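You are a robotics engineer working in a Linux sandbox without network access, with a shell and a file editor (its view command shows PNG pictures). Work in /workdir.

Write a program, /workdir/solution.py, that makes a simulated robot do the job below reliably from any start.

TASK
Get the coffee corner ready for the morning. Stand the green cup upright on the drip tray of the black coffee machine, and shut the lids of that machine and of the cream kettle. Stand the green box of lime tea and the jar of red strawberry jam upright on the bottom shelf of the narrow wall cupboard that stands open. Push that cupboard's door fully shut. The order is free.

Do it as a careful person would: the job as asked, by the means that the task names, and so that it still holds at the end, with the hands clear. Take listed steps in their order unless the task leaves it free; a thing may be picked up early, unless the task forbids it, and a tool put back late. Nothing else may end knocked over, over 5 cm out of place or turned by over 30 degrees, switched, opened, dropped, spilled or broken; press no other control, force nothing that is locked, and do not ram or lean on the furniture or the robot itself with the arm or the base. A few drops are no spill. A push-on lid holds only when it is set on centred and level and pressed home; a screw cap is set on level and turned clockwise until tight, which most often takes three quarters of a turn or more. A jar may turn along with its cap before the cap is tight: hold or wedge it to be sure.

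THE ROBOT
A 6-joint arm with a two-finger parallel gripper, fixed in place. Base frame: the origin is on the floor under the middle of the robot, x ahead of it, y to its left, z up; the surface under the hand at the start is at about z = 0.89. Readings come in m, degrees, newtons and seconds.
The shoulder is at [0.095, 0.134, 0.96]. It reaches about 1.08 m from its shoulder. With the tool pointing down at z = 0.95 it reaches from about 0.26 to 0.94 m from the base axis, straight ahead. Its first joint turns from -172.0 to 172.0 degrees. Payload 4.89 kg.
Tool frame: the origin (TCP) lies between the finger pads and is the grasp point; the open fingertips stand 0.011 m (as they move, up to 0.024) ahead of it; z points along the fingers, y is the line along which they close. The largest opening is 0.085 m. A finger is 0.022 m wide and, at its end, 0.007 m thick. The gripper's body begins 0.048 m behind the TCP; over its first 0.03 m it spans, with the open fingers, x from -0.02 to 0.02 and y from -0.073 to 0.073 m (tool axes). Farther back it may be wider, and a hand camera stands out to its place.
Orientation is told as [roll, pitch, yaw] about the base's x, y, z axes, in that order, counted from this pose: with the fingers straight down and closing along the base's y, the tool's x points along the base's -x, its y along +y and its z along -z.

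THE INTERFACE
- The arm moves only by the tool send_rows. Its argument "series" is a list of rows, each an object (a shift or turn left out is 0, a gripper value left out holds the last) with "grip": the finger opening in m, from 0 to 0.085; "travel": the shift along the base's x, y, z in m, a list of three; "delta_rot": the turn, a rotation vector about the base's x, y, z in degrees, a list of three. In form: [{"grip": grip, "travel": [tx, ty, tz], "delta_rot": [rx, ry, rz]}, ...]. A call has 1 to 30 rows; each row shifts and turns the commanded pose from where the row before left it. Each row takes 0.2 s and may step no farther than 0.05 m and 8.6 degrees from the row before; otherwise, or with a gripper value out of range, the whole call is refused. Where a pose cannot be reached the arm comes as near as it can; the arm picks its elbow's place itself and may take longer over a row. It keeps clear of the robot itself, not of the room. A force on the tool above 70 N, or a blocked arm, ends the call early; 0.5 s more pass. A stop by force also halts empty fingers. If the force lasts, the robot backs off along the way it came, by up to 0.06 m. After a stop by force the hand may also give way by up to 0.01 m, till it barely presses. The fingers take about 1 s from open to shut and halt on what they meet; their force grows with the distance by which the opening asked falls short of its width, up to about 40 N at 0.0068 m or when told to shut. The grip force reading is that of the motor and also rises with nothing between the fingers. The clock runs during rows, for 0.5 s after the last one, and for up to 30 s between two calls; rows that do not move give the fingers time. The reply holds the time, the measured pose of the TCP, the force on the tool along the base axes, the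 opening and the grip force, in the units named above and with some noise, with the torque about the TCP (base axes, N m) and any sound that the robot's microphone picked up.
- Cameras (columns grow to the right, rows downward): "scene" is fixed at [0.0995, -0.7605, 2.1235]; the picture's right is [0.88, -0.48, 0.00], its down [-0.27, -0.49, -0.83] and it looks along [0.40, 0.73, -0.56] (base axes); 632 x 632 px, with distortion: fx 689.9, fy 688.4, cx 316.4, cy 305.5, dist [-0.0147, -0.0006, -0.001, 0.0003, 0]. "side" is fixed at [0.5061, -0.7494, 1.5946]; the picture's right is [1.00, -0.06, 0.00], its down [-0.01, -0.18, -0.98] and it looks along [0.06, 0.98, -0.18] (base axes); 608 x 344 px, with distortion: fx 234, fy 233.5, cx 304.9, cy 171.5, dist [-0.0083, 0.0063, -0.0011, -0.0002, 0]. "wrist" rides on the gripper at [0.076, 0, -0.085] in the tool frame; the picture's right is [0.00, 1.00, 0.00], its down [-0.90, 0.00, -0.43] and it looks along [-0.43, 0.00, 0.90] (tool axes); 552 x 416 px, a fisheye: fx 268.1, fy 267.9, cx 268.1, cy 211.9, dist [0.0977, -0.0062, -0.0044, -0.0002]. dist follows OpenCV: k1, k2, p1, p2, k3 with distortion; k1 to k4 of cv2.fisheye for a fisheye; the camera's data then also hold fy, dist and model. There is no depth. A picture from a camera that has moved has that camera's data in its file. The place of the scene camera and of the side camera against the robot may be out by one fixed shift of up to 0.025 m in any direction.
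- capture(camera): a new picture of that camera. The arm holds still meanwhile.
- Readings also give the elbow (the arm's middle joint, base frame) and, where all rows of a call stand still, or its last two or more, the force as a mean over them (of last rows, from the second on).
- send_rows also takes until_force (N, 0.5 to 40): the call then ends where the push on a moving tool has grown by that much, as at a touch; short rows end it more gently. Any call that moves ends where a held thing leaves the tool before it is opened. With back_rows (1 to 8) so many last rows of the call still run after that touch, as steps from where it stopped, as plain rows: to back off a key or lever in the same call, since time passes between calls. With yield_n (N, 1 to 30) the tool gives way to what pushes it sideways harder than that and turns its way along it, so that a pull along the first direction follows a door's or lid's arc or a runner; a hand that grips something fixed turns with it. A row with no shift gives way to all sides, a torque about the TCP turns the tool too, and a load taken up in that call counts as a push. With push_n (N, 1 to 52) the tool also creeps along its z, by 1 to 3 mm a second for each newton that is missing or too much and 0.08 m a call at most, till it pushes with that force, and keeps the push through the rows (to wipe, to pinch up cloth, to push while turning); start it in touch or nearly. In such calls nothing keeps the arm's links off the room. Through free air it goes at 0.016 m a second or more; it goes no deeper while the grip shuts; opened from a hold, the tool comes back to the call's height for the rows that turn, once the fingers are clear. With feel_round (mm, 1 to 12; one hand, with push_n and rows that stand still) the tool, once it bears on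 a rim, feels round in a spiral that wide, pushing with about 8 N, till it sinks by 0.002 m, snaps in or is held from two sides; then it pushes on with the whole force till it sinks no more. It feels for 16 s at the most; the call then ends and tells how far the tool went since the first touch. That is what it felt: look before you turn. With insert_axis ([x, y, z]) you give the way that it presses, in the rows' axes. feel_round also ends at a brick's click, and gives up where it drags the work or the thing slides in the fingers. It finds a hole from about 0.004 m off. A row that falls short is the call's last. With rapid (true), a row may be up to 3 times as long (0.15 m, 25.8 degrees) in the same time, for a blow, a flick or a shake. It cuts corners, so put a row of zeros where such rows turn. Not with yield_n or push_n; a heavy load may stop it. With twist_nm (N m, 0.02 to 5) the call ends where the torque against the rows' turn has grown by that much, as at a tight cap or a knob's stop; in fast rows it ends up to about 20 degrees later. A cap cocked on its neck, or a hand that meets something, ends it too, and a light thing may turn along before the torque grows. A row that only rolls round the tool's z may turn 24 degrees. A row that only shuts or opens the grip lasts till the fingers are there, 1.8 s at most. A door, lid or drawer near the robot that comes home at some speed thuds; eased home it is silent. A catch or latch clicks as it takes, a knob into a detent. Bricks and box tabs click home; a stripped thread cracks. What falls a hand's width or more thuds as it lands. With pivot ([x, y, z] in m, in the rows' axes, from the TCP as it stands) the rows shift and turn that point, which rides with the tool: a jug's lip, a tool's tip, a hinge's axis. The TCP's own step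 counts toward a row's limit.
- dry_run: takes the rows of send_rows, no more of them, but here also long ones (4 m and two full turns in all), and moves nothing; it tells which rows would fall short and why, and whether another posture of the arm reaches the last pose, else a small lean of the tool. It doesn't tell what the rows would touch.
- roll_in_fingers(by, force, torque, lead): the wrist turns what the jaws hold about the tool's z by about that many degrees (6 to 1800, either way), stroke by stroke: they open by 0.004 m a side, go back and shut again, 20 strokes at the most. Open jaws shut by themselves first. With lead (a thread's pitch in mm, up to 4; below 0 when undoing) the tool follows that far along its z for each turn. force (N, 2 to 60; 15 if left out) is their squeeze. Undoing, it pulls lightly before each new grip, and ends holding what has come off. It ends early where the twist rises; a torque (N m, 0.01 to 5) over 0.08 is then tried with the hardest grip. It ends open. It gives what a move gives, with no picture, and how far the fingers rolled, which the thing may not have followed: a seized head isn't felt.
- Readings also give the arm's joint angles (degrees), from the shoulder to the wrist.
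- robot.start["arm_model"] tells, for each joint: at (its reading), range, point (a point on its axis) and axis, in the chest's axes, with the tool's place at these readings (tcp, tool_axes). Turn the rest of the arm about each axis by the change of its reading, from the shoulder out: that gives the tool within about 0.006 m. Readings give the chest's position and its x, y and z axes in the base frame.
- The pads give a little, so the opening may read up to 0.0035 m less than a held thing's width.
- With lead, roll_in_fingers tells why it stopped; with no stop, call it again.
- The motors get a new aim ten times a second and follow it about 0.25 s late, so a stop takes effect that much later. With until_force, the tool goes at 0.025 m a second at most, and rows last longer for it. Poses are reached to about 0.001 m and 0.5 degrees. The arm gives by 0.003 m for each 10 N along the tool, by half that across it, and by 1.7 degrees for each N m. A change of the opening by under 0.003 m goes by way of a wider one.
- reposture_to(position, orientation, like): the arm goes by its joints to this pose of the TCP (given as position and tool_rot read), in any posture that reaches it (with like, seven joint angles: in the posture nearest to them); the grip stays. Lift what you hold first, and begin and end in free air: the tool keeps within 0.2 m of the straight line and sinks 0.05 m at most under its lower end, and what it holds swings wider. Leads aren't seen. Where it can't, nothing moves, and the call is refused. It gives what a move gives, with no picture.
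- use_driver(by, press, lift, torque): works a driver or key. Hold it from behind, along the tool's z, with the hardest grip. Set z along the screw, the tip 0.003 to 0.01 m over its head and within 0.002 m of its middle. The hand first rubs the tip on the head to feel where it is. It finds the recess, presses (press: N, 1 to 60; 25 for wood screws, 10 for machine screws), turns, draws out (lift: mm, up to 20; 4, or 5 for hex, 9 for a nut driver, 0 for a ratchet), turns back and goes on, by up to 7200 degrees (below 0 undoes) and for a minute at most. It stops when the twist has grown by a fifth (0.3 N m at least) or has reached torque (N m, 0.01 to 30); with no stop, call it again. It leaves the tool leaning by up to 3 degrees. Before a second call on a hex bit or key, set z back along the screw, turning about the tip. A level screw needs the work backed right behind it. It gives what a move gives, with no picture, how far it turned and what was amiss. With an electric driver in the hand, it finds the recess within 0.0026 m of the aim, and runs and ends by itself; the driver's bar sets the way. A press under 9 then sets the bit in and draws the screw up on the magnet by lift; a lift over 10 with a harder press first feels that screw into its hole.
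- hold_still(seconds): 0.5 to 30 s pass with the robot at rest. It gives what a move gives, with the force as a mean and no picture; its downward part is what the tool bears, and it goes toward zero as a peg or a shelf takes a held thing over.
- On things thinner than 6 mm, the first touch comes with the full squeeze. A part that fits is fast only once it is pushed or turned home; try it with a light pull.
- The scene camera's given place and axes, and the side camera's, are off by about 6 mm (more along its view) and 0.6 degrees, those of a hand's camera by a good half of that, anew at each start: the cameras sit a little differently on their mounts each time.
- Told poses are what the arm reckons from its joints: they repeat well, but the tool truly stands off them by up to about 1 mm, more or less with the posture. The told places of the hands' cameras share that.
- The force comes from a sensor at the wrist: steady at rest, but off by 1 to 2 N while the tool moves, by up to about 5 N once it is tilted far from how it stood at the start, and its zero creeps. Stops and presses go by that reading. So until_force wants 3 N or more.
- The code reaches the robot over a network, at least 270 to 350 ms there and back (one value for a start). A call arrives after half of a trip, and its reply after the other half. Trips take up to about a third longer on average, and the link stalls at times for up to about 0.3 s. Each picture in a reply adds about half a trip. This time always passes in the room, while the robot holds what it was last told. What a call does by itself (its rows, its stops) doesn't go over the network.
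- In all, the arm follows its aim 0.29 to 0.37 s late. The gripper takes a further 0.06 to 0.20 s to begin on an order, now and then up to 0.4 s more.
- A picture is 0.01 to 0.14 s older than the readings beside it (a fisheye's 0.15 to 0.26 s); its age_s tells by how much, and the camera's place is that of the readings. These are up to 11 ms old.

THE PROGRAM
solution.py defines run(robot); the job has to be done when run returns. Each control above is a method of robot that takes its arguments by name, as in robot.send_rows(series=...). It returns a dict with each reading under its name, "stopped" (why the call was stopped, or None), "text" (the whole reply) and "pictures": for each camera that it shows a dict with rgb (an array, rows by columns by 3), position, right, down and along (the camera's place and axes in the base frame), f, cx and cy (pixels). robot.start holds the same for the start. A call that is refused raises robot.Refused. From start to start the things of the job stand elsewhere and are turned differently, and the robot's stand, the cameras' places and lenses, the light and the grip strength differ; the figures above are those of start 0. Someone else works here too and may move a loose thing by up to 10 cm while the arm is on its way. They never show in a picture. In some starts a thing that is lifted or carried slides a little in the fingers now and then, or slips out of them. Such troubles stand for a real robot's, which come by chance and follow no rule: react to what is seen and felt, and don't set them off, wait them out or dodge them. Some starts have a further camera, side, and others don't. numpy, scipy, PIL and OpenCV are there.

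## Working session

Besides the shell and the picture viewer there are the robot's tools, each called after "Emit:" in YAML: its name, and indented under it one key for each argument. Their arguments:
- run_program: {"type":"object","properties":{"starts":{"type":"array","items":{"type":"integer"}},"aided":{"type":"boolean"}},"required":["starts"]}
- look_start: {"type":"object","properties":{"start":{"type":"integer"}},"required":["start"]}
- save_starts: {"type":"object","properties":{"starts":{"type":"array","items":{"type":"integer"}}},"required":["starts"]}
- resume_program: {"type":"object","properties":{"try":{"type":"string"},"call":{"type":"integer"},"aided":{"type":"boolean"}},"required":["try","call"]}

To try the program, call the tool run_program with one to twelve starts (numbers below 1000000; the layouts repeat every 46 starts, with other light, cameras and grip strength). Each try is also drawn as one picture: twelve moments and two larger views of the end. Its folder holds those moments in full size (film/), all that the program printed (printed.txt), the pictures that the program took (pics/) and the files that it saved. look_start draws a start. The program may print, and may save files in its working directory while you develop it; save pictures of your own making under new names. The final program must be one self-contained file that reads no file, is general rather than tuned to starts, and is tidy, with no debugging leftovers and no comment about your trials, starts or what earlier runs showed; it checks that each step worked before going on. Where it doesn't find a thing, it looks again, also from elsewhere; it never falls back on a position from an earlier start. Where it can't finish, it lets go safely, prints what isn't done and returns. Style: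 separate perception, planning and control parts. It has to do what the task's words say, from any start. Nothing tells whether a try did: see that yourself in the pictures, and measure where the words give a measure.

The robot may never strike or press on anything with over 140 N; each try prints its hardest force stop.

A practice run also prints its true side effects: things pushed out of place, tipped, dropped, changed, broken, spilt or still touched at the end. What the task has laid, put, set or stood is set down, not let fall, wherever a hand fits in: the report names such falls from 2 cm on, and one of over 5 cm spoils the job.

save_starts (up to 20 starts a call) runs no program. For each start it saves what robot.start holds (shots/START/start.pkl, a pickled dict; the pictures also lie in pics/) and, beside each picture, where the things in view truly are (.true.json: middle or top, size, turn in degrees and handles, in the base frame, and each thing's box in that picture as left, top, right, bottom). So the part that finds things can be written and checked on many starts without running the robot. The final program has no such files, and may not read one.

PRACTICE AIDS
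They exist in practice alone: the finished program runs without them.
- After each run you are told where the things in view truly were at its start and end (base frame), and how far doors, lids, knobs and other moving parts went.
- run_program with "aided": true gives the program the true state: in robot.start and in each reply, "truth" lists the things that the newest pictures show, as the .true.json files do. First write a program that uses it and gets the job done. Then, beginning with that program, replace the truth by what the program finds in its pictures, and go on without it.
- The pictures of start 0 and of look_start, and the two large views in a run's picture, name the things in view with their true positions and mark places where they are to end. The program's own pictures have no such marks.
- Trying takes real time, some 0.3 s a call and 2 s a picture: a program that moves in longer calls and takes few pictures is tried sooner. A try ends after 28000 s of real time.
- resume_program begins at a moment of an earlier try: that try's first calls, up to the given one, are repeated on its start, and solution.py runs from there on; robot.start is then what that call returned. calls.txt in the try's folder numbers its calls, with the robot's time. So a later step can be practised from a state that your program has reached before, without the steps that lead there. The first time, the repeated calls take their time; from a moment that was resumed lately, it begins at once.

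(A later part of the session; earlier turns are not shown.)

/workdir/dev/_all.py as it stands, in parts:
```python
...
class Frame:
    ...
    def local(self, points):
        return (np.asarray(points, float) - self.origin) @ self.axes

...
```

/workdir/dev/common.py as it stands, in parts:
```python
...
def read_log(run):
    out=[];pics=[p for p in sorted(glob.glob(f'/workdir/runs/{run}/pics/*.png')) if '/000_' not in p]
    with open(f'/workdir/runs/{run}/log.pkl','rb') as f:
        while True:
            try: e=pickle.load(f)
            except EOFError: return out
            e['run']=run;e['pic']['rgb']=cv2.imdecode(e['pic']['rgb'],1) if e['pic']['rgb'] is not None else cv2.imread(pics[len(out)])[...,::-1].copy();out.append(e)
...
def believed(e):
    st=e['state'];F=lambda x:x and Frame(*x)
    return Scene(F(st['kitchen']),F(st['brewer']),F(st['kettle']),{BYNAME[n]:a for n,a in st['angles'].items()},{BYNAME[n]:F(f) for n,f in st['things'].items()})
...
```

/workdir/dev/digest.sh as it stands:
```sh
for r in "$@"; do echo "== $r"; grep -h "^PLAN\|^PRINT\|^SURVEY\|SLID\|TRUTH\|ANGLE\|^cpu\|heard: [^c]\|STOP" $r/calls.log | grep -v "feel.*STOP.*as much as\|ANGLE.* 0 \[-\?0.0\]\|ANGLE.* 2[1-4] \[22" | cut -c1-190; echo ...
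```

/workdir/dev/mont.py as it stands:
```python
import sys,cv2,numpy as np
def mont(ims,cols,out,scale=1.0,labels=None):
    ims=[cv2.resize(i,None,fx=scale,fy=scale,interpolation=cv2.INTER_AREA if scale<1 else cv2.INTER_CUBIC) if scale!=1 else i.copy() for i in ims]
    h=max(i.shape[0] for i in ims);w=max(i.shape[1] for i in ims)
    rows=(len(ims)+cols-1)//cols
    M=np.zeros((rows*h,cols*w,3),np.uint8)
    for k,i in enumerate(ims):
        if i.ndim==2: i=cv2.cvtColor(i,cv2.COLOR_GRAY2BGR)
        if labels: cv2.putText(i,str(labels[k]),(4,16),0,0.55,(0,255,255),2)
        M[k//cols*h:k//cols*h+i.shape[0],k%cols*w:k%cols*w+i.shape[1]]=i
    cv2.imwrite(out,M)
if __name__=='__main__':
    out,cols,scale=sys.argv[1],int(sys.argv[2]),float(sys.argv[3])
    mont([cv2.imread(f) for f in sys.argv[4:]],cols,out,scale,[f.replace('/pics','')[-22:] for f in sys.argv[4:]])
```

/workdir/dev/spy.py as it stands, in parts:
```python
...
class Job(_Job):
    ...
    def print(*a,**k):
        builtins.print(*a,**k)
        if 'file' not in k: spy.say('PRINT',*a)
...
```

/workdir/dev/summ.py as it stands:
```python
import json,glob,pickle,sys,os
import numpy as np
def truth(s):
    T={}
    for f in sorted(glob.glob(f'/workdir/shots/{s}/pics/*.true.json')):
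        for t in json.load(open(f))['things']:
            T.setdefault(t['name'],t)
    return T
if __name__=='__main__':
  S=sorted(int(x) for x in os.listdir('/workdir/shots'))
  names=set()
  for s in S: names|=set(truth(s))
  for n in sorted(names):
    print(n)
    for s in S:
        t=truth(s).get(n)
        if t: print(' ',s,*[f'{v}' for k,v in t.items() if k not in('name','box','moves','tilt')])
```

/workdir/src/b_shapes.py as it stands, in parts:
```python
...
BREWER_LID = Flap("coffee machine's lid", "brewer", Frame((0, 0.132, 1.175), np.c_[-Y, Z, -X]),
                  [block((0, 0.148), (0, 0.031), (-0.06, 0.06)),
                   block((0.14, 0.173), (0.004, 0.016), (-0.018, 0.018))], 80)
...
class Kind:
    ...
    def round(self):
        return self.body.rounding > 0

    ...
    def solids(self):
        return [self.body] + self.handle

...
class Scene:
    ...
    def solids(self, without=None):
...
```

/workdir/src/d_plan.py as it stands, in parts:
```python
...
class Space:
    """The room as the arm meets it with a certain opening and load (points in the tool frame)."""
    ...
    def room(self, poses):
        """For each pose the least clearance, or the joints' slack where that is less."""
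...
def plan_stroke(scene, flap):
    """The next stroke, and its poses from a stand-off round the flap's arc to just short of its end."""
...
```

Emit:
run_program:
  starts: [0,48,62,66,76,52,55,57,58,60]
  aided: true

```text
start 0: the program ran to its end; ended at 470 s after 157 calls; force stops 0; side effects: none; picture: runs/008_start0/film.png
truly, at the start (base frame, m): coffee brewer lid middle [0.766, 0.326, 1.251], turned to 75.0 degrees (shut 0.0, open 80.0); kettle lid middle [0.861, 0.16, 1.161], turned to 75.0 degrees (shut 0.0, open 82.0); jam jar middle [0.524, 0.182, 0.937], turned -128.0 degrees; narrow wall cupboard bottom shelf top [0.848, 0.282, 1.497], turned -45.0 degrees; lime tea box middle [0.536, 0.013, 0.95], turned 172.0 degrees; coffee cup middle [0.476, 0.303, 0.929], turned -143.0 degrees; coffee brewer cup tray top [0.665, 0.245, 0.912], turned -51.0 degrees; narrow wall cupboard door middle [0.715, -0.118, 1.828], turned to 90.0 degrees (shut 0.0, open 95.0); coffee brewer cup button middle [0.671, 0.216, 1.13], slid to -0.0 (shut 0.0, open 0.002); coffee brewer power button middle [0.639, 0.256, 1.13], slid to -0.0 (shut 0.0, open 0.002); coffee brewer middle [0.737, 0.303, 1.031], turned -51.0 degrees
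truly, at the end (base frame, m): coffee brewer lid middle [0.71, 0.281, 1.192], turned to -0.0 degrees (shut 0.0, open 80.0); kettle lid middle [0.896, 0.185, 1.105], turned to -0.0 degrees (shut 0.0, open 82.0); jam jar middle [0.811, 0.193, 1.544], turned -110.0 degrees; lime tea box middle [0.725, 0.281, 1.557], turned -136.0 degrees; coffee cup middle [0.683, 0.237, 0.951], turned -25.0 degrees; coffee brewer cup tray top [0.665, 0.245, 0.912], turned -51.0 degrees; narrow wall cupboard door middle [0.727, 0.162, 1.828], turned to -0.0 degrees (shut 0.0, open 95.0); coffee brewer cup button middle [0.671, 0.216, 1.13], slid to -0.0 (shut 0.0, open 0.002); coffee brewer power button middle [0.639, 0.256, 1.13], slid to -0.0 (shut 0.0, open 0.002); coffee brewer middle [0.737, 0.303, 1.031], turned -51.0 degrees; kettle middle [0.873, 0.169, 1.004], turned -145.0 degrees; kettle switch middle [0.798, 0.234, 0.928], turned to 0.0 degrees (shut 0.0, open 14.0)
truly, parts that move: coffee brewer lid turns from 0 (shut) to 80 (open) degrees: 75 at the start, -0 to 75 on the way, -0 at the end; kettle lid turns from 0 (shut) to 82 (open) degrees: 75 at the start, -0 to 75 on the way, -0 at the end; narrow wall cupboard door turns from 0 (shut) to 95 (open) degrees: 90 at the start, 0 to 90 on the way, -0 at the end; coffee brewer cup button slides from 0 (shut) to 2 (open) mm: -0 at the start, -0 to -0 on the way, -0 at the end; coffee brewer power button slides from 0 (shut) to 2 (open) mm: -0 at the start, -0 to -0 on the way, -0 at the end; dishwasher start button slides from 0 (shut) to 2 (open) mm: -0 at the start, -0 to -0 on the way, -0 at the end; kettle switch turns from 0 (shut) to 14 (open) degrees: 0 at the start, 0 to 0 on the way, 0 at the end; dishwasher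 program dial turns from 0 (shut) to 240 (open) degrees: 0 at the start, 0 to 0 on the way, 0 at the end
The coffee corner is ready.

start 48: the program ran to its end; ended at 492 s after 181 calls; force stops 0; side effects: none; picture: runs/008_start48/film.png
truly, at the start (base frame, m): coffee brewer lid middle [0.731, 0.291, 1.251], turned to 75.0 degrees (shut 0.0, open 80.0); kettle lid middle [0.826, 0.125, 1.161], turned to 75.0 degrees (shut 0.0, open 82.0); jam jar middle [0.536, -0.058, 0.937], turned 30.0 degrees; narrow wall cupboard bottom shelf top [0.813, 0.247, 1.497], turned -45.0 degrees; lime tea box middle [0.708, -0.05, 0.95], turned -94.0 degrees; coffee cup middle [0.408, 0.044, 0.929], turned -155.0 degrees; coffee brewer cup tray top [0.63, 0.209, 0.912], turned -51.0 degrees; narrow wall cupboard door middle [0.679, -0.154, 1.828], turned to 90.0 degrees (shut 0.0, open 95.0); coffee brewer power button middle [0.603, 0.221, 1.13], slid to -0.0 (shut 0.0, open 0.002); coffee brewer cup button middle [0.636, 0.181, 1.13], slid to -0.0 (shut 0.0, open 0.002); coffee brewer middle [0.702, 0.267, 1.031], turned -51.0 degrees; brewer water tank middle [0.778, 0.329, 1.012], turned -51.0 degrees; kettle switch middle [0.763, 0.199, 0.928], turned to 0.0 degrees (shut 0.0, open 14.0); kettle middle [0.838, 0.134, 1.004], turned -145.0 degrees; coffee brewer plug middle [0.937, 0.308, 1.135], turned -45.0 degrees
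truly, at the end (base frame, m): coffee brewer lid middle [0.731, 0.291, 1.251], turned to 75.0 degrees (shut 0.0, open 80.0); kettle lid middle [0.861, 0.149, 1.105], turned to -0.0 degrees (shut 0.0, open 82.0); jam jar middle [0.786, 0.154, 1.544], turned 45.0 degrees; lime tea box middle [0.686, 0.25, 1.557], turned 47.0 degrees; coffee cup middle [0.642, 0.202, 0.951], turned -25.0 degrees; coffee brewer cup tray top [0.63, 0.209, 0.912], turned -51.0 degrees; narrow wall cupboard door middle [0.692, 0.127, 1.828], turned to -0.0 degrees (shut 0.0, open 95.0); coffee brewer cup button middle [0.636, 0.181, 1.13], slid to -0.0 (shut 0.0, open 0.002); coffee brewer power button middle [0.603, 0.221, 1.13], slid to -0.0 (shut 0.0, open 0.002); coffee brewer middle [0.702, 0.267, 1.031], turned -51.0 degrees; kettle middle [0.838, 0.134, 1.004], turned -145.0 degrees; kettle switch middle [0.763, 0.199, 0.928], turned to 0.0 degrees (shut 0.0, open 14.0)
truly, parts that move: coffee brewer lid turns from 0 (shut) to 80 (open) degrees: 75 at the start, 75 to 75 on the way, 75 at the end; kettle lid turns from 0 (shut) to 82 (open) degrees: 75 at the start, -0 to 75 on the way, -0 at the end; narrow wall cupboard door turns from 0 (shut) to 95 (open) degrees: 90 at the start, 0 to 90 on the way, -0 at the end; coffee brewer power button slides from 0 (shut) to 2 (open) mm: -0 at the start, -0 to -0 on the way, -0 at the end; coffee brewer cup button slides from 0 (shut) to 2 (open) mm: -0 at the start, -0 to -0 on the way, -0 at the end; kettle switch turns from 0 (shut) to 14 (open) degrees: 0 at the start, 0 to 0 on the way, 0 at the end; dishwasher start button slides from 0 (shut) to 2 (open) mm: -0 at the start, -0 to -0 on the way, -0 at the end; oven mode dial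 turns from 0 (shut) to 270 (open) degrees: 0 at the start, 0 to 0 on the way, 0 at the end
Could not push the coffee machine's lid: no room to push the coffee machine's lid.
Could not push the coffee machine's lid: no room to push the coffee machine's lid.
Could not push the coffee machine's lid: no room to push the coffee machine's lid.
Could not push the coffee machine's lid: no room to push the coffee machine's lid.
Could not push the coffee machine's lid: no room to push the coffee machine's lid.
Could not push the coffee machine's lid: no room to push the coffee machine's lid.
Could not push the coffee machine's lid: no room to push the coffee machine's lid.
Could not push the coffee machine's lid: no room to push the coffee machine's lid.
Could not push the coffee machine's lid: no room to push the coffee machine's lid.
Could not push the coffee machine's lid: no room to push the coffee machine's lid.
Could not push the coffee machine's lid: no room to push the coffee machine's lid.
Could not push the coffee machine's lid: no room to push the coffee machine's lid.
Not done: the coffee machine's lid is not shut.

start 62: the program ran to its end; ended at 609 s after 219 calls; force stops 0; side effects: none; picture: runs/008_start62/film.png
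truly, at the start (base frame, m): coffee brewer lid middle [0.731, 0.361, 1.251], turned to 75.0 degrees (shut 0.0, open 80.0); kettle lid middle [0.826, 0.195, 1.161], turned to 75.0 degrees (shut 0.0, open 82.0); jam jar middle [0.564, 0.175, 0.937], turned 133.0 degrees; narrow wall cupboard bottom shelf top [0.812, 0.317, 1.497], turned -45.0 degrees; lime tea box middle [0.711, 0.004, 0.95], turned 84.0 degrees; coffee cup middle [0.417, 0.343, 0.929], turned -107.0 degrees; coffee brewer cup tray top [0.63, 0.28, 0.912], turned -51.0 degrees; narrow wall cupboard door middle [0.679, -0.083, 1.828], turned to 90.0 degrees (shut 0.0, open 95.0); coffee brewer cup button middle [0.636, 0.251, 1.13], slid to -0.0 (shut 0.0, open 0.002); coffee brewer power button middle [0.603, 0.292, 1.13], slid to -0.0 (shut 0.0, open 0.002); coffee brewer middle [0.701, 0.338, 1.031], turned -51.0 degrees
truly, at the end (base frame, m): coffee brewer lid middle [0.731, 0.361, 1.251], turned to 75.0 degrees (shut 0.0, open 80.0); kettle lid middle [0.861, 0.22, 1.105], turned to -0.0 degrees (shut 0.0, open 82.0); jam jar middle [0.785, 0.218, 1.544], turned 149.0 degrees; narrow wall cupboard bottom shelf top [0.812, 0.317, 1.497], turned -45.0 degrees; lime tea box middle [0.703, 0.31, 1.557], turned 42.0 degrees; coffee cup middle [0.646, 0.271, 0.951], turned -22.0 degrees; coffee brewer cup tray top [0.63, 0.28, 0.912], turned -51.0 degrees; narrow wall cupboard door middle [0.692, 0.197, 1.828], turned to -0.0 degrees (shut 0.0, open 95.0); coffee brewer cup button middle [0.636, 0.251, 1.13], slid to -0.0 (shut 0.0, open 0.002); coffee brewer power button middle [0.603, 0.292, 1.13], slid to -0.0 (shut 0.0, open 0.002); coffee brewer middle [0.701, 0.338, 1.031], turned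 -51.0 degrees; kettle middle [0.837, 0.204, 1.004], turned -145.0 degrees; kettle switch middle [0.762, 0.27, 0.928], turned to 0.0 degrees (shut 0.0, open 14.0)
truly, parts that move: coffee brewer lid turns from 0 (shut) to 80 (open) degrees: 75 at the start, 75 to 75 on the way, 75 at the end; kettle lid turns from 0 (shut) to 82 (open) degrees: 75 at the start, -0 to 75 on the way, -0 at the end; narrow wall cupboard door turns from 0 (shut) to 95 (open) degrees: 90 at the start, 0 to 90 on the way, -0 at the end; coffee brewer cup button slides from 0 (shut) to 2 (open) mm: -0 at the start, -0 to -0 on the way, -0 at the end; coffee brewer power button slides from 0 (shut) to 2 (open) mm: -0 at the start, -0 to -0 on the way, -0 at the end; dishwasher start button slides from 0 (shut) to 2 (open) mm: -0 at the start, -0 to -0 on the way, -0 at the end; kettle switch turns from 0 (shut) to 14 (open) degrees: 0 at the start, 0 to 0 on the way, 0 at the end; dishwasher program dial turns from 0 (shut) to 240 (open) degrees: 0 at the start, 0 to 0 on the way, 0 at the end
Could not push the coffee machine's lid: no room to push the coffee machine's lid.
Could not push the coffee machine's lid: no room to push the coffee machine's lid.
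Could not push the coffee machine's lid: no room to push the coffee machine's lid.
Could not push the coffee machine's lid: no room to push the coffee machine's lid.
Could not pick up the tea box: things are not where they were.
Could not pick up the tea box: things are not where they were.
Could not push the coffee machine's lid: no room to push the coffee machine's lid.
Could not push the coffee machine's lid: no room to push the coffee machine's lid.
Could not push the coffee machine's lid: no room to push the coffee machine's lid.
Could not push the coffee machine's lid: no room to push the coffee machine's lid.
Could not push the coffee machine's lid: no room to push the coffee machine's lid.
Could not push the coffee machine's lid: no room to push the coffee machine's lid.
Could not push the coffee machine's lid: no room to push the coffee machine's lid.
Could not push the coffee machine's lid: no room to push the coffee machine's lid.
Not done: the coffee machine's lid is not shut.

start 66: the program ran to its end; ended at 523 s after 175 calls; force stops 0; side effects: none; picture: runs/008_start66/film.png
truly, at the start (base frame, m): coffee brewer lid middle [0.695, 0.326, 1.251], turned to 75.0 degrees (shut 0.0, open 80.0); kettle lid middle [0.79, 0.16, 1.161], turned to 75.0 degrees (shut 0.0, open 82.0); jam jar middle [0.393, 0.061, 0.937], turned 99.0 degrees; narrow wall cupboard bottom shelf top [0.777, 0.282, 1.497], turned -45.0 degrees; lime tea box middle [0.552, -0.073, 0.95], turned 175.0 degrees; coffee cup middle [0.453, 0.18, 0.929], turned -63.0 degrees; coffee brewer cup tray top [0.595, 0.245, 0.912], turned -51.0 degrees; narrow wall cupboard door middle [0.644, -0.118, 1.828], turned to 90.0 degrees (shut 0.0, open 95.0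); coffee brewer cup button middle [0.601, 0.216, 1.13], slid to -0.0 (shut 0.0, open 0.002); coffee brewer power button middle [0.568, 0.256, 1.13], slid to -0.0 (shut 0.0, open 0.002); coffee brewer middle [0.666, 0.303, 1.031], turned -51.0 degrees; kettle middle [0.802, 0.169, 1.004], turned -145.0 degrees; kettle switch middle [0.727, 0.234, 0.928], turned to 0.0 degrees (shut 0.0, open 14.0)
truly, at the end (base frame, m): coffee brewer lid middle [0.64, 0.281, 1.192], turned to -0.0 degrees (shut 0.0, open 80.0); kettle lid middle [0.825, 0.185, 1.105], turned to -0.0 degrees (shut 0.0, open 82.0); narrow wall cupboard bottom shelf top [0.777, 0.282, 1.497], turned -45.0 degrees; coffee cup middle [0.615, 0.239, 0.951], turned -15.0 degrees; coffee brewer cup tray top [0.595, 0.245, 0.912], turned -51.0 degrees; narrow wall cupboard door middle [0.657, 0.162, 1.828], turned to -0.0 degrees (shut 0.0, open 95.0); coffee brewer cup button middle [0.601, 0.216, 1.13], slid to -0.0 (shut 0.0, open 0.002); coffee brewer power button middle [0.568, 0.256, 1.13], slid to -0.0 (shut 0.0, open 0.002); coffee brewer middle [0.666, 0.303, 1.031], turned -51.0 degrees; kettle middle [0.802, 0.169, 1.004], turned -145.0 degrees; kettle switch middle [0.727, 0.234, 0.928], turned to 0.0 degrees (shut 0.0, open 14.0)
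truly, parts that move: coffee brewer lid turns from 0 (shut) to 80 (open) degrees: 75 at the start, -0 to 75 on the way, -0 at the end; kettle lid turns from 0 (shut) to 82 (open) degrees: 75 at the start, -0 to 75 on the way, -0 at the end; narrow wall cupboard door turns from 0 (shut) to 95 (open) degrees: 90 at the start, 0 to 90 on the way, -0 at the end; coffee brewer cup button slides from 0 (shut) to 2 (open) mm: -0 at the start, -0 to -0 on the way, -0 at the end; coffee brewer power button slides from 0 (shut) to 2 (open) mm: -0 at the start, -0 to -0 on the way, -0 at the end; kettle switch turns from 0 (shut) to 14 (open) degrees: 0 at the start, 0 to 0 on the way, 0 at the end; dishwasher start button slides from 0 (shut) to 2 (open) mm: -0 at the start, -0 to -0 on the way, -0 at the end; oven mode dial turns from 0 (shut) to 270 (open) degrees: 0 at the start, 0 to 0 on the way, 0 at the end
Could not pick up the jam jar: the arm fell short.
Could not pick up the jam jar: the arm fell short.
The coffee corner is ready.

start 76: the program ran to its end; ended at 447 s after 151 calls; force stops 0; side effects: none; picture: runs/008_start76/film.png
truly, at the start (base frame, m): coffee brewer lid middle [0.801, 0.291, 1.251], turned to 75.0 degrees (shut 0.0, open 80.0); kettle lid middle [0.896, 0.125, 1.161], turned to 75.0 degrees (shut 0.0, open 82.0); jam jar middle [0.438, 0.078, 0.937], turned -15.0 degrees; narrow wall cupboard bottom shelf top [0.883, 0.247, 1.497], turned -45.0 degrees; lime tea box middle [0.723, -0.086, 0.95], turned -65.0 degrees; coffee cup middle [0.424, 0.212, 0.929], turned 44.0 degrees; coffee brewer cup tray top [0.701, 0.209, 0.912], turned -51.0 degrees; narrow wall cupboard door middle [0.75, -0.154, 1.828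], turned to 90.0 degrees (shut 0.0, open 95.0); coffee brewer power button middle [0.674, 0.221, 1.13], slid to -0.0 (shut 0.0, open 0.002); coffee brewer cup button middle [0.707, 0.181, 1.13], slid to -0.0 (shut 0.0, open 0.002); coffee brewer middle [0.772, 0.267, 1.031], turned -51.0 degrees
truly, at the end (base frame, m): coffee brewer lid middle [0.746, 0.246, 1.192], turned to -0.0 degrees (shut 0.0, open 80.0); kettle lid middle [0.931, 0.149, 1.105], turned to -0.0 degrees (shut 0.0, open 82.0); jam jar middle [0.858, 0.143, 1.544], turned -58.0 degrees; narrow wall cupboard bottom shelf top [0.883, 0.247, 1.497], turned -45.0 degrees; lime tea box middle [0.774, 0.236, 1.557], turned 34.0 degrees; coffee cup middle [0.72, 0.205, 0.951], turned -16.0 degrees; coffee brewer cup tray top [0.701, 0.209, 0.912], turned -51.0 degrees; narrow wall cupboard door middle [0.763, 0.127, 1.828], turned to -0.0 degrees (shut 0.0, open 95.0); coffee brewer cup button middle [0.707, 0.181, 1.13], slid to -0.0 (shut 0.0, open 0.002); coffee brewer power button middle [0.674, 0.221, 1.13], slid to -0.0 (shut 0.0, open 0.002); coffee brewer middle [0.772, 0.267, 1.031], turned -51.0 degrees; kettle middle [0.908, 0.134, 1.004], turned -145.0 degrees; kettle switch middle [0.833, 0.199, 0.928], turned to 0.0 degrees (shut 0.0, open 14.0)
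truly, parts that move: coffee brewer lid turns from 0 (shut) to 80 (open) degrees: 75 at the start, -0 to 75 on the way, -0 at the end; kettle lid turns from 0 (shut) to 82 (open) degrees: 75 at the start, -0 to 75 on the way, -0 at the end; narrow wall cupboard door turns from 0 (shut) to 95 (open) degrees: 90 at the start, 0 to 90 on the way, -0 at the end; coffee brewer power button slides from 0 (shut) to 2 (open) mm: -0 at the start, -0 to -0 on the way, -0 at the end; coffee brewer cup button slides from 0 (shut) to 2 (open) mm: -0 at the start, -0 to -0 on the way, -0 at the end; dishwasher start button slides from 0 (shut) to 2 (open) mm: -0 at the start, -0 to -0 on the way, -0 at the end; kettle switch turns from 0 (shut) to 14 (open) degrees: 0 at the start, 0 to 0 on the way, 0 at the end; dishwasher program dial turns from 0 (shut) to 240 (open) degrees: 0 at the start, 0 to 0 on the way, 0 at the end
The coffee corner is ready.

start 52: the program ran to its end; ended at 420 s after 137 calls; force stops 0; side effects: none; picture: runs/008_start52/film.png
truly, at the start (base frame, m): coffee brewer lid middle [0.731, 0.361, 1.251], turned to 75.0 degrees (shut 0.0, open 80.0); kettle lid middle [0.826, 0.195, 1.161], turned to 75.0 degrees (shut 0.0, open 82.0); jam jar middle [0.495, 0.233, 0.937], turned 123.0 degrees; lime tea box middle [0.549, 0.07, 0.95], turned -59.0 degrees; coffee cup middle [0.443, 0.351, 0.929], turned -35.0 degrees; coffee brewer cup tray top [0.63, 0.28, 0.912], turned -51.0 degrees; narrow wall cupboard door middle [0.679, -0.083, 1.828], turned to 90.0 degrees (shut 0.0, open 95.0); coffee brewer cup button middle [0.636, 0.251, 1.13], slid to -0.0 (shut 0.0, open 0.002); coffee brewer power button middle [0.603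, 0.292, 1.13], slid to -0.0 (shut 0.0, open 0.002); coffee brewer middle [0.701, 0.338, 1.031], turned -51.0 degrees
truly, at the end (base frame, m): coffee brewer lid middle [0.675, 0.317, 1.192], turned to -0.0 degrees (shut 0.0, open 80.0); kettle lid middle [0.861, 0.22, 1.105], turned to -0.0 degrees (shut 0.0, open 82.0); coffee cup middle [0.648, 0.273, 0.951], turned -18.0 degrees; coffee brewer cup tray top [0.63, 0.28, 0.912], turned -51.0 degrees; narrow wall cupboard door middle [0.692, 0.197, 1.828], turned to -0.0 degrees (shut 0.0, open 95.0); coffee brewer cup button middle [0.636, 0.251, 1.13], slid to -0.0 (shut 0.0, open 0.002); coffee brewer power button middle [0.603, 0.292, 1.13], slid to -0.0 (shut 0.0, open 0.002); coffee brewer middle [0.701, 0.338, 1.031], turned -51.0 degrees; kettle middle [0.837, 0.204, 1.004], turned -145.0 degrees; kettle switch middle [0.762, 0.27, 0.928], turned to 0.0 degrees (shut 0.0, open 14.0)
truly, parts that move: coffee brewer lid turns from 0 (shut) to 80 (open) degrees: 75 at the start, -0 to 75 on the way, -0 at the end; kettle lid turns from 0 (shut) to 82 (open) degrees: 75 at the start, -0 to 75 on the way, -0 at the end; narrow wall cupboard door turns from 0 (shut) to 95 (open) degrees: 90 at the start, 0 to 90 on the way, -0 at the end; coffee brewer cup button slides from 0 (shut) to 2 (open) mm: -0 at the start, -0 to -0 on the way, -0 at the end; coffee brewer power button slides from 0 (shut) to 2 (open) mm: -0 at the start, -0 to -0 on the way, -0 at the end; dishwasher start button slides from 0 (shut) to 2 (open) mm: -0 at the start, -0 to -0 on the way, -0 at the end; kettle switch turns from 0 (shut) to 14 (open) degrees: 0 at the start, 0 to 0 on the way, 0 at the end; dishwasher program dial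 turns from 0 (shut) to 240 (open) degrees: 0 at the start, 0 to 0 on the way, 0 at the end
Could not pick up the cup: things are not where they were.
The coffee corner is ready.

start 55: the program ran to its end; ended at 403 s after 133 calls; force stops 0; side effects: none; picture: runs/008_start55/film.png
truly, at the start (base frame, m): coffee brewer lid middle [0.731, 0.361, 1.251], turned to 75.0 degrees (shut 0.0, open 80.0); kettle lid middle [0.826, 0.195, 1.161], turned to 75.0 degrees (shut 0.0, open 82.0); jam jar middle [0.389, 0.187, 0.937], turned 156.0 degrees; narrow wall cupboard bottom shelf top [0.812, 0.317, 1.497], turned -45.0 degrees; lime tea box middle [0.641, -0.1, 0.95], turned -90.0 degrees; coffee cup middle [0.441, 0.367, 0.929], turned 1.0 degrees; coffee brewer cup tray top [0.63, 0.28, 0.912], turned -51.0 degrees; narrow wall cupboard door middle [0.679, -0.083, 1.828], turned to 90.0 degrees (shut 0.0, open 95.0); coffee brewer cup button middle [0.636, 0.251, 1.13], slid to -0.0 (shut 0.0, open 0.002); coffee brewer power button middle [0.603, 0.292, 1.13], slid to -0.0 (shut 0.0, open 0.002); coffee brewer middle [0.701, 0.338, 1.031], turned -51.0 degrees
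truly, at the end (base frame, m): coffee brewer lid middle [0.675, 0.317, 1.192], turned to -0.0 degrees (shut 0.0, open 80.0); kettle lid middle [0.861, 0.22, 1.105], turned to -0.0 degrees (shut 0.0, open 82.0); narrow wall cupboard bottom shelf top [0.812, 0.317, 1.497], turned -45.0 degrees; coffee cup middle [0.648, 0.275, 0.951], turned -11.0 degrees; coffee brewer cup tray top [0.63, 0.28, 0.912], turned -51.0 degrees; narrow wall cupboard door middle [0.692, 0.197, 1.828], turned to -0.0 degrees (shut 0.0, open 95.0); coffee brewer cup button middle [0.636, 0.251, 1.13], slid to -0.0 (shut 0.0, open 0.002); coffee brewer power button middle [0.603, 0.292, 1.13], slid to -0.0 (shut 0.0, open 0.002); coffee brewer middle [0.701, 0.338, 1.031], turned -51.0 degrees; kettle middle [0.837, 0.204, 1.004], turned -145.0 degrees; kettle switch middle [0.762, 0.27, 0.928], turned to 0.0 degrees (shut 0.0, open 14.0)
truly, parts that move: coffee brewer lid turns from 0 (shut) to 80 (open) degrees: 75 at the start, -0 to 75 on the way, -0 at the end; kettle lid turns from 0 (shut) to 82 (open) degrees: 75 at the start, -0 to 75 on the way, -0 at the end; narrow wall cupboard door turns from 0 (shut) to 95 (open) degrees: 90 at the start, 0 to 90 on the way, -0 at the end; coffee brewer cup button slides from 0 (shut) to 2 (open) mm: -0 at the start, -0 to -0 on the way, -0 at the end; coffee brewer power button slides from 0 (shut) to 2 (open) mm: -0 at the start, -0 to -0 on the way, -0 at the end; kettle switch turns from 0 (shut) to 14 (open) degrees: 0 at the start, 0 to 0 on the way, 0 at the end; dishwasher start button slides from 0 (shut) to 2 (open) mm: -0 at the start, -0 to -0 on the way, -0 at the end; dishwasher program dial turns from 0 (shut) to 240 (open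) degrees: 0 at the start, 0 to 0 on the way, 0 at the end
Could not pick up the tea box: things are not where they were.
The coffee corner is ready.

start 57: the program ran to its end; ended at 406 s after 147 calls; force stops 0; side effects: none; picture: runs/008_start57/film.png
truly, at the start (base frame, m): coffee brewer lid middle [0.695, 0.397, 1.251], turned to 75.0 degrees (shut 0.0, open 80.0); kettle lid middle [0.79, 0.231, 1.161], turned to 75.0 degrees (shut 0.0, open 82.0); jam jar middle [0.471, 0.119, 0.937], turned 13.0 degrees; narrow wall cupboard bottom shelf top [0.777, 0.353, 1.497], turned -45.0 degrees; lime tea box middle [0.556, -0.057, 0.95], turned 112.0 degrees; coffee cup middle [0.266, 0.287, 0.929], turned 159.0 degrees; coffee brewer cup tray top [0.595, 0.315, 0.912], turned -51.0 degrees; narrow wall cupboard door middle [0.644, -0.048, 1.828], turned to 90.0 degrees (shut 0.0, open 95.0); coffee brewer cup button middle [0.601, 0.287, 1.13], slid to -0.0 (shut 0.0, open 0.002); coffee brewer power button middle [0.568, 0.327, 1.13], slid to -0.0 (shut 0.0, open 0.002); coffee brewer middle [0.666, 0.373, 1.031], turned -51.0 degrees; kettle middle [0.802, 0.24, 1.004], turned -145.0 degrees; kettle switch middle [0.727, 0.305, 0.928], turned to 0.0 degrees (shut 0.0, open 14.0)
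truly, at the end (base frame, m): coffee brewer lid middle [0.695, 0.397, 1.251], turned to 75.0 degrees (shut 0.0, open 80.0); kettle lid middle [0.825, 0.255, 1.105], turned to -0.0 degrees (shut 0.0, open 82.0); coffee cup middle [0.587, 0.327, 0.951], turned 108.0 degrees; coffee brewer cup tray top [0.595, 0.315, 0.912], turned -51.0 degrees; narrow wall cupboard door middle [0.657, 0.233, 1.828], turned to -0.0 degrees (shut 0.0, open 95.0); coffee brewer cup button middle [0.601, 0.287, 1.13], slid to -0.0 (shut 0.0, open 0.002); coffee brewer power button middle [0.568, 0.327, 1.13], slid to -0.0 (shut 0.0, open 0.002); coffee brewer middle [0.666, 0.373, 1.031], turned -51.0 degrees; kettle middle [0.802, 0.24, 1.004], turned -145.0 degrees; kettle switch middle [0.727, 0.305, 0.928], turned to 0.0 degrees (shut 0.0, open 14.0)
truly, parts that move: coffee brewer lid turns from 0 (shut) to 80 (open) degrees: 75 at the start, 75 to 75 on the way, 75 at the end; kettle lid turns from 0 (shut) to 82 (open) degrees: 75 at the start, -0 to 75 on the way, -0 at the end; narrow wall cupboard door turns from 0 (shut) to 95 (open) degrees: 90 at the start, 0 to 90 on the way, -0 at the end; coffee brewer cup button slides from 0 (shut) to 2 (open) mm: -0 at the start, -0 to -0 on the way, -0 at the end; coffee brewer power button slides from 0 (shut) to 2 (open) mm: -0 at the start, -0 to -0 on the way, -0 at the end; kettle switch turns from 0 (shut) to 14 (open) degrees: 0 at the start, 0 to 0 on the way, 0 at the end; dishwasher start button slides from 0 (shut) to 2 (open) mm: -0 at the start, -0 to -0 on the way, -0 at the end; oven mode dial turns from 0 (shut) to 270 (open) degrees: 0 at the start, 0 to 0 on the way, 0 at the end
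Could not push the coffee machine's lid: no room to push the coffee machine's lid.
Could not push the coffee machine's lid: no room to push the coffee machine's lid.
Could not push the coffee machine's lid: no room to push the coffee machine's lid.
Could not push the coffee machine's lid: no room to push the coffee machine's lid.
Could not push the coffee machine's lid: no room to push the coffee machine's lid.
Could not push the coffee machine's lid: no room to push the coffee machine's lid.
Could not push the coffee machine's lid: no room to push the coffee machine's lid.
Could not push the coffee machine's lid: no room to push the coffee machine's lid.
Could not push the coffee machine's lid: no room to push the coffee machine's lid.
Could not push the coffee machine's lid: no room to push the coffee machine's lid.
Could not push the coffee machine's lid: no room to push the coffee machine's lid.
Could not push the coffee machine's lid: no room to push the coffee machine's lid.
Not done: the coffee machine's lid is not shut.

start 58: the program ran to its end; ended at 419 s after 149 calls; force stops 0; side effects: none; picture: runs/008_start58/film.png
truly, at the start (base frame, m): coffee brewer lid middle [0.731, 0.361, 1.251], turned to 75.0 degrees (shut 0.0, open 80.0); kettle lid middle [0.826, 0.195, 1.161], turned to 75.0 degrees (shut 0.0, open 82.0); jam jar middle [0.641, 0.088, 0.937], turned 150.0 degrees; lime tea box middle [0.693, -0.047, 0.95], turned -148.0 degrees; coffee cup middle [0.485, 0.217, 0.929], turned -144.0 degrees; coffee brewer cup tray top [0.63, 0.28, 0.912], turned -51.0 degrees; narrow wall cupboard door middle [0.679, -0.083, 1.828], turned to 90.0 degrees (shut 0.0, open 95.0); coffee brewer cup button middle [0.636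, 0.251, 1.13], slid to -0.0 (shut 0.0, open 0.002); coffee brewer power button middle [0.603, 0.292, 1.13], slid to -0.0 (shut 0.0, open 0.002); coffee brewer middle [0.701, 0.338, 1.031], turned -51.0 degrees
truly, at the end (base frame, m): coffee brewer lid middle [0.731, 0.361, 1.251], turned to 75.0 degrees (shut 0.0, open 80.0); kettle lid middle [0.861, 0.22, 1.105], turned to -0.0 degrees (shut 0.0, open 82.0); jam jar middle [0.689, 0.318, 1.544], turned -167.0 degrees; narrow wall cupboard bottom shelf top [0.812, 0.317, 1.497], turned -45.0 degrees; lime tea box middle [0.792, 0.221, 1.557], turned -141.0 degrees; coffee cup middle [0.642, 0.268, 0.951], turned -35.0 degrees; coffee brewer cup tray top [0.63, 0.28, 0.912], turned -51.0 degrees; narrow wall cupboard door middle [0.692, 0.197, 1.828], turned to -0.0 degrees (shut 0.0, open 95.0); coffee brewer cup button middle [0.636, 0.251, 1.13], slid to -0.0 (shut 0.0, open 0.002); coffee brewer power button middle [0.603, 0.292, 1.13], slid to -0.0 (shut 0.0, open 0.002); coffee brewer middle [0.701, 0.338, 1.031], turned -51.0 degrees; kettle middle [0.837, 0.204, 1.004], turned -145.0 degrees; kettle switch middle [0.762, 0.27, 0.928], turned to 0.0 degrees (shut 0.0, open 14.0)
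truly, parts that move: coffee brewer lid turns from 0 (shut) to 80 (open) degrees: 75 at the start, 75 to 75 on the way, 75 at the end; kettle lid turns from 0 (shut) to 82 (open) degrees: 75 at the start, -0 to 75 on the way, -0 at the end; narrow wall cupboard door turns from 0 (shut) to 95 (open) degrees: 90 at the start, 0 to 90 on the way, -0 at the end; coffee brewer cup button slides from 0 (shut) to 2 (open) mm: -0 at the start, -0 to -0 on the way, -0 at the end; coffee brewer power button slides from 0 (shut) to 2 (open) mm: -0 at the start, -0 to -0 on the way, -0 at the end; dishwasher start button slides from 0 (shut) to 2 (open) mm: -0 at the start, -0 to -0 on the way, -0 at the end; kettle switch turns from 0 (shut) to 14 (open) degrees: 0 at the start, 0 to 0 on the way, 0 at the end; oven mode dial turns from 0 (shut) to 270 (open) degrees: 0 at the start, 0 to 0 on the way, 0 at the end
Could not push the coffee machine's lid: no room to push the coffee machine's lid.
Could not push the coffee machine's lid: no room to push the coffee machine's lid.
Could not push the coffee machine's lid: no room to push the coffee machine's lid.
Could not push the coffee machine's lid: no room to push the coffee machine's lid.
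Could not push the coffee machine's lid: no room to push the coffee machine's lid.
Could not push the coffee machine's lid: no room to push the coffee machine's lid.
Could not push the coffee machine's lid: no room to push the coffee machine's lid.
Could not push the coffee machine's lid: no room to push the coffee machine's lid.
Could not push the coffee machine's lid: no room to push the coffee machine's lid.
Could not push the coffee machine's lid: no room to push the coffee machine's lid.
Could not push the coffee machine's lid: no room to push the coffee machine's lid.
Could not push the coffee machine's lid: no room to push the coffee machine's lid.
Not done: the coffee machine's lid is not shut.

start 60: the program ran to its end; ended at 424 s after 140 calls; force stops 0; side effects: none; picture: runs/008_start60/film.png
truly, at the start (base frame, m): coffee brewer lid middle [0.311, 0.722, 1.251], turned to 75.0 degrees (shut 0.0, open 80.0); kettle lid middle [0.496, 0.672, 1.161], turned to 75.0 degrees (shut 0.0, open 82.0); jam jar middle [0.273, 0.406, 0.937], turned 121.0 degrees; narrow wall cupboard bottom shelf top [0.4, 0.749, 1.497], turned 0.0 degrees; lime tea box middle [0.526, 0.392, 0.95], turned -79.0 degrees; coffee cup middle [0.118, 0.508, 0.929], turned 141.0 degrees; coffee brewer cup tray top [0.297, 0.593, 0.912], turned -6.0 degrees; narrow wall cupboard door middle [0.589, 0.372, 1.828], turned to 90.0 degrees (shut 0.0, open 95.0)
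truly, at the end (base frame, m): coffee brewer lid middle [0.304, 0.651, 1.192], turned to -0.0 degrees (shut 0.0, open 80.0); kettle lid middle [0.503, 0.714, 1.105], turned to -0.0 degrees (shut 0.0, open 82.0); jam jar middle [0.328, 0.658, 1.544], turned 109.0 degrees; lime tea box middle [0.455, 0.665, 1.557], turned -103.0 degrees; coffee cup middle [0.29, 0.576, 0.951], turned -115.0 degrees; coffee brewer cup tray top [0.297, 0.593, 0.912], turned -6.0 degrees; narrow wall cupboard door middle [0.4, 0.579, 1.828], turned to -0.0 degrees (shut 0.0, open 95.0); coffee brewer cup button middle [0.322, 0.577, 1.13], slid to -0.0 (shut 0.0, open 0.002); coffee brewer power button middle [0.27, 0.583, 1.13], slid to -0.0 (shut 0.0, open 0.002); coffee brewer middle [0.307, 0.685, 1.031], turned -6.0 degrees; kettle middle [0.498, 0.687, 1.004], turned -100.0 degrees; kettle switch middle [0.398, 0.68, 0.928], turned to 0.0 degrees (shut 0.0, open 14.0)
truly, parts that move: coffee brewer lid turns from 0 (shut) to 80 (open) degrees: 75 at the start, -0 to 75 on the way, -0 at the end; kettle lid turns from 0 (shut) to 82 (open) degrees: 75 at the start, -0 to 75 on the way, -0 at the end; narrow wall cupboard door turns from 0 (shut) to 95 (open) degrees: 90 at the start, 0 to 90 on the way, -0 at the end; coffee brewer cup button slides from 0 (shut) to 2 (open) mm: -0 at the start, -0 to -0 on the way, -0 at the end; coffee brewer power button slides from 0 (shut) to 2 (open) mm: -0 at the start, -0 to -0 on the way, -0 at the end; dishwasher start button slides from 0 (shut) to 2 (open) mm: -0 at the start, -0 to -0 on the way, -0 at the end; kettle switch turns from 0 (shut) to 14 (open) degrees: 0 at the start, 0 to 0 on the way, 0 at the end; oven mode dial turns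 from 0 (shut) to 270 (open) degrees: 0 at the start, 0 to 0 on the way, 0 at the end
The coffee corner is ready.
```

```bash
cd /workdir; bash dev/digest.sh runs/008_* | grep -v "no room to push\|moved \[[- ]\?0.00. *[- ]0.00. *0. *\]\|^PLAN" | cut -c1-170
```

```text
== runs/008_start0
SURVEY [0.8617 0.0157 0.    ] -44.94 brewer [-0.3005  0.0237 -0.    ] -6.2 kettle [-0.0952  0.1446  0.    ] -10.1 [76, 75, 90] mount 0.78 [[0.861, 0.016, 1.481]]
  #97 298.7 pick_up>grip_gently>grip 2r K=[-0.229 -0.232  0.986] h37 p90 F=[1.0, -0.2, 0.0] o=0.0596 g=2.5 STOP stopped in row 2: the held thing left the tool 
   HOLD tea box SLID [-0.001  0.001  0.008] 1.1  e5/2d
PRINT The coffee corner is ready.
cpu 96
bigerr 11 lost 0
== runs/008_start48
SURVEY [ 0.8261 -0.012   0.    ] -44.35 brewer [-0.2981  0.0204  0.    ] -6.0 kettle [-0.0941  0.1393  0.    ] -9.8 [77, 71, 91] mount 0.87 [[0.826, -0.02, 1.481]]
   ANGLE coffee machine's lid 80 [75.0]
   ANGLE coffee machine's lid 79 [75.0]
   ANGLE coffee machine's lid 79 [75.0]
   ANGLE coffee machine's lid 79 [75.0]
  #93 267.3 pick_up>grip_gently>grip 2r K=[-0.056 -0.11   0.986] h-49 p90 F=[-0.8, 0.5, -0.3] o=0.0583 g=0.1 STOP stopped in row 2: the held thing left the tool 
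   HOLD tea box SLID [-0.001 -0.     0.007] 0.6  e7/-0d
   HOLD tea box SLID [-0.003  0.001  0.012] 3.3  e6/1d
   ANGLE cupboard door 21 [21.1]
   ANGLE coffee machine's lid 80 [75.0]
   ANGLE coffee machine's lid 79 [75.0]
   ANGLE coffee machine's lid 79 [75.0]
   ANGLE coffee machine's lid 79 [75.0]
   ANGLE coffee machine's lid 79 [75.0]
   ANGLE coffee machine's lid 79 [75.0]
   ANGLE coffee machine's lid 80 [75.0]
   ANGLE coffee machine's lid 79 [75.0]
   ANGLE coffee machine's lid 80 [75.0]
   ANGLE coffee machine's lid 79 [75.0]
   ANGLE coffee machine's lid 80 [75.0]
PRINT Not done: the coffee machine's lid is not shut.
cpu 98
bigerr 0 lost 0
== runs/008_start52
SURVEY [0.8272 0.0496 0.    ] -44.73 brewer [-0.3013  0.0232  0.    ] -6.7 kettle [-0.0954  0.1434  0.    ] -10.4 [75, 75, 89] mount 0.79 [[0.826, 0.051, 1.481]]
     TRUTH lime tea box moved [0.048 0.048 0.296] in hand [ 0.019 -0.     0.032] was [ 0.013 -0.     0.028] tilt 5 foot 1.515
   HOLD tea box SLID [ 0.007 -0.001  0.004] 0.1  e1/0d
     TRUTH coffee cup moved [-0.007 -0.07   0.   ] in hand [ 0.014 -0.078  0.086] was [ 0.028 -0.013  0.141] tilt 0 foot 0.89
PRINT Could not pick up the cup: things are not where they were.
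PRINT The coffee corner is ready.
cpu 73
bigerr 0 lost 0
== runs/008_start55
SURVEY [0.8284 0.0492 0.    ] -44.82 brewer [-0.3026  0.0223  0.    ] -7.1 kettle [-0.0956  0.1418  0.    ] -10.4 [76, 74, 90] mount 0.82 [[0.826, 0.051, 1.481]]
PRINT Could not pick up the tea box: things are not where they were.
PRINT The coffee corner is ready.
cpu 66
bigerr 15 lost 0
== runs/008_start57
SURVEY [0.7917 0.0832 0.    ] -45.67 brewer [-0.3021  0.0176  0.    ] -5.6 kettle [-0.0992  0.1399  0.    ] -9.5 [77, 70, 92] mount 0.81 [[0.791, 0.086, 1.481]]
   ANGLE coffee machine's lid 79 [75.0]
   ANGLE coffee machine's lid 77 [75.0]
   ANGLE coffee machine's lid 77 [75.0]
   ANGLE coffee machine's lid 79 [75.0]
   HOLD tea box SLID [-0.001 -0.     0.008] 1.6  e5/1d
   ANGLE coffee machine's lid 77 [75.0]
   ANGLE coffee machine's lid 77 [75.0]
   ANGLE coffee machine's lid 79 [75.0]
   ANGLE coffee machine's lid 79 [75.0]
   ANGLE coffee machine's lid 79 [75.0]
   ANGLE coffee machine's lid 79 [75.0]
   ANGLE coffee machine's lid 77 [75.0]
   ANGLE coffee machine's lid 77 [75.0]
   ANGLE coffee machine's lid 77 [75.0]
   ANGLE coffee machine's lid 79 [75.0]
   ANGLE coffee machine's lid 77 [75.0]
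PRINT Not done: the coffee machine's lid is not shut.
cpu 76
bigerr 3 lost 2
== runs/008_start58
SURVEY [0.8268 0.0518 0.    ] -45.33 brewer [-0.3014  0.0179  0.    ] -5.8 kettle [-0.0984  0.1406  0.    ] -9.4 [78, 72, 91] mount 0.78 [[0.826, 0.051, 1.481]]
   ANGLE coffee machine's lid 78 [75.0]
   ANGLE coffee machine's lid 79 [75.0]
   ANGLE coffee machine's lid 78 [75.0]
   ANGLE coffee machine's lid 79 [75.0]
     TRUTH lime tea box moved [-0.01   0.09   0.291] in hand [0.02  0.    0.028] was [ 0.013 -0.001  0.026] tilt 4 foot 1.506
   HOLD tea box SLID [0.007 0.    0.001] 1.7  e2/-0d
   ANGLE cupboard door 22 [21.7]
   ANGLE coffee machine's lid 79 [75.0]
   ANGLE coffee machine's lid 79 [75.0]
   ANGLE coffee machine's lid 77 [75.0]
   ANGLE coffee machine's lid 79 [75.0]
   ANGLE coffee machine's lid 79 [75.0]
   ANGLE coffee machine's lid 79 [75.0]
   ANGLE coffee machine's lid 79 [75.0]
   ANGLE coffee machine's lid 79 [75.0]
   ANGLE coffee machine's lid 79 [75.0]
   ANGLE coffee machine's lid 79 [75.0]
   ANGLE coffee machine's lid 79 [75.0]
PRINT Not done: the coffee machine's lid is not shut.
cpu 84
bigerr 0 lost 0
== runs/008_start60
SURVEY [0.5985 0.5691 0.    ] 0.1 brewer [-0.3006  0.024   0.    ] -6.3 kettle [-0.0954  0.1446  0.    ] -10.2 [75, 75, 90] mount 0.78 [[0.598, 0.57, 1.481]]
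     TRUTH coffee cup moved [ 0.156 -0.011 -0.01 ] in hand [0.045 0.009 0.031] was [ 0.022  0.006 -0.001] tilt 6 foot 0.903
   HOLD cup SLID [0.024 0.    0.03 ] 1.4  e3/8d
PRINT The coffee corner is ready.
cpu 74
bigerr 16 lost 0
== runs/008_start62
SURVEY [0.825  0.0517 0.    ] -44.97 brewer [-0.2997  0.0221  0.    ] -6.1 kettle [-0.0958  0.1428  0.    ] -9.8 [77, 72, 91] mount 0.78 [[0.826, 0.051, 1.481]]
   ANGLE coffee machine's lid 78 [75.0]
   ANGLE coffee machine's lid 78 [75.0]
   ANGLE coffee machine's lid 78 [75.0]
   ANGLE coffee machine's lid 78 [75.0]
PRINT Could not pick up the tea box: things are not where they were.
PRINT Could not pick up the tea box: things are not where they were.
   ANGLE coffee machine's lid 77 [75.0]
   ANGLE coffee machine's lid 78 [75.0]
   ANGLE coffee machine's lid 78 [75.0]
   ANGLE coffee machine's lid 78 [75.0]
   ANGLE coffee machine's lid 78 [75.0]
   ANGLE coffee machine's lid 78 [75.0]
   ANGLE coffee machine's lid 78 [75.0]
   ANGLE coffee machine's lid 77 [75.0]
   ANGLE coffee machine's lid 78 [75.0]
   ANGLE coffee machine's lid 77 [75.0]
   ANGLE coffee machine's lid 78 [75.0]
PRINT Not done: the coffee machine's lid is not shut.
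cpu 140
bigerr 2 lost 0
== runs/008_start66
SURVEY [ 0.7926  0.0134 -0.    ] -44.99 brewer [-0.3016  0.0243  0.    ] -6.6 kettle [-0.0948  0.1443  0.    ] -10.5 [76, 74, 89] mount 0.81 [[0.791, 0.016, 1.481]]
PRINT Could not pick up the jam jar: the arm fell short.
PRINT Could not pick up the jam jar: the arm fell short.
  #110 336.3 pick_up>grip_gently>grip 2r K=[-0.108 -0.231  0.986] h41 p90 F=[0.8, 0.0, -0.3] o=0.0596 g=1.8 STOP stopped in row 2: the held thing left the tool 
PRINT The coffee corner is ready.
cpu 98
bigerr 6 lost 0
== runs/008_start76
SURVEY [ 0.8954 -0.0222  0.    ] -45.24 brewer [-0.3     0.0271  0.    ] -6.3 kettle [-0.0943  0.1483  0.    ] -9.9 [75, 77, 90] mount 0.75 [[0.897, -0.02, 1.481]]
   ANGLE coffee machine's lid 1 [-0.0]
     TRUTH lime tea box moved [0.023 0.013 0.002] in hand [0.001 0.    0.041] was [ 0.001 -0.     0.036] tilt 0 foot 0.922
   ANGLE coffee machine's lid 1 [-0.0]
PRINT The coffee corner is ready.
cpu 80
bigerr 0 lost 0
```

```bash
cd /workdir; grep -B7 -A2 "fell short" runs/008_start66/calls.log | grep -v NOTICE | cut -c1-260; cat > dev/t1.py <<'EOF'
from common import *
for run in ('008_start48','008_start62','008_start57','008_start0'):
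    e=[e for e in read_log(run) if 'inspect' in e['tag']][0];sc=believed(e)
    for a in (72,74,75,76,77,78,80):
        sc.angles[BREWER_LID]=a;_all.LEAST_ROOM=-1
        st,w=plan_stroke(sc,BREWER_LID);sp=Space(sc.solids(without=BREWER_LID),0)
        print(run,a,(sp.room(w)*1000).round(0),w[0,3:]-(sc.kitchen.yaw,0),sc.kitchen.local(w[1,:3]))
EOF
python3 dev/t1.py
```

```text
  #39 138.4 pick_up>approach>go 10r K=[-0.304 -0.365  1.09 ] h95 p30 F=[1.3, -1.0, -0.5] o=0.0852 g=0.1  
  #40 capture wrist pick_up>approach
  #41 143.3 pick_up>approach>go 7r K=[-0.306 -0.344  1.045] h95 p30 F=[1.2, -1.2, -0.6] o=0.0852 g=0.0  ["out of reach, approached as far as the arm can: row 4 (row 4: the arm would meet the robot's body; short by 0.004 m and 0.0 degrees)"]
  #42 capture wrist pick_up>approach
  #43 148.0 pick_up>approach>go 7r K=[-0.306 -0.344  1.045] h95 p30 F=[1.1, -1.2, -0.6] o=0.0852 g=0.0  ["out of reach, approached as far as the arm can: row 1 (row 1: the arm would meet the robot's body; short by 0.007 m and 0.0 degrees)"]
PRINT Could not pick up the jam jar: the arm fell short.
  #44 153.4 retreat 12r K=[-0.306 -0.345  1.145] h95 p30 F=[1.1, -0.8, -1.0] o=0.0852 g=0.1  
  #45 156.6 inspect>inspect 10r K=[-0.274 -0.285  1.152] h100 p55 F=[0.3, -1.0, -0.2] o=0.0852 g=0.0  
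--
  #47 164.2 pick_up>approach>go 11r K=[-0.304 -0.366  1.09 ] h95 p30 F=[1.1, -0.8, -0.6] o=0.0852 g=0.0  
  #48 capture wrist pick_up>approach
  #49 169.2 pick_up>approach>go 7r K=[-0.306 -0.344  1.044] h95 p30 F=[1.0, -1.2, -0.7] o=0.0852 g=0.1  ["out of reach, approached as far as the arm can: row 5 (row 5: the arm would meet the robot's body; short by 0.008 m and 0.0 degrees)"]
  #50 capture wrist pick_up>approach
  #51 173.5 pick_up>approach>go 7r K=[-0.306 -0.344  1.044] h95 p30 F=[1.0, -1.2, -0.9] o=0.0852 g=0.0  ["out of reach, approached as far as the arm can: row 1 (row 1: the arm would meet the robot's body; short by 0.007 m and 0.0 degrees)"]
PRINT Could not pick up the jam jar: the arm fell short.
  #52 178.9 retreat 12r K=[-0.307 -0.344  1.145] h95 p30 F=[1.5, -1.0, -0.9] o=0.0852 g=0.1  
  #53 182.1 inspect>inspect 10r K=[-0.273 -0.286  1.151] h100 p55 F=[0.2, -0.7, -0.1] o=0.0852 g=0.1  Traceback (most recent call last):
  File "/workdir/dev/t1.py", line 5, in <module>
    sc.angles[BREWER_LID]=a;_all.LEAST_ROOM=-1
                            ^^^^
NameError: name '_all' is not defined. Did you mean: 'all'?
```

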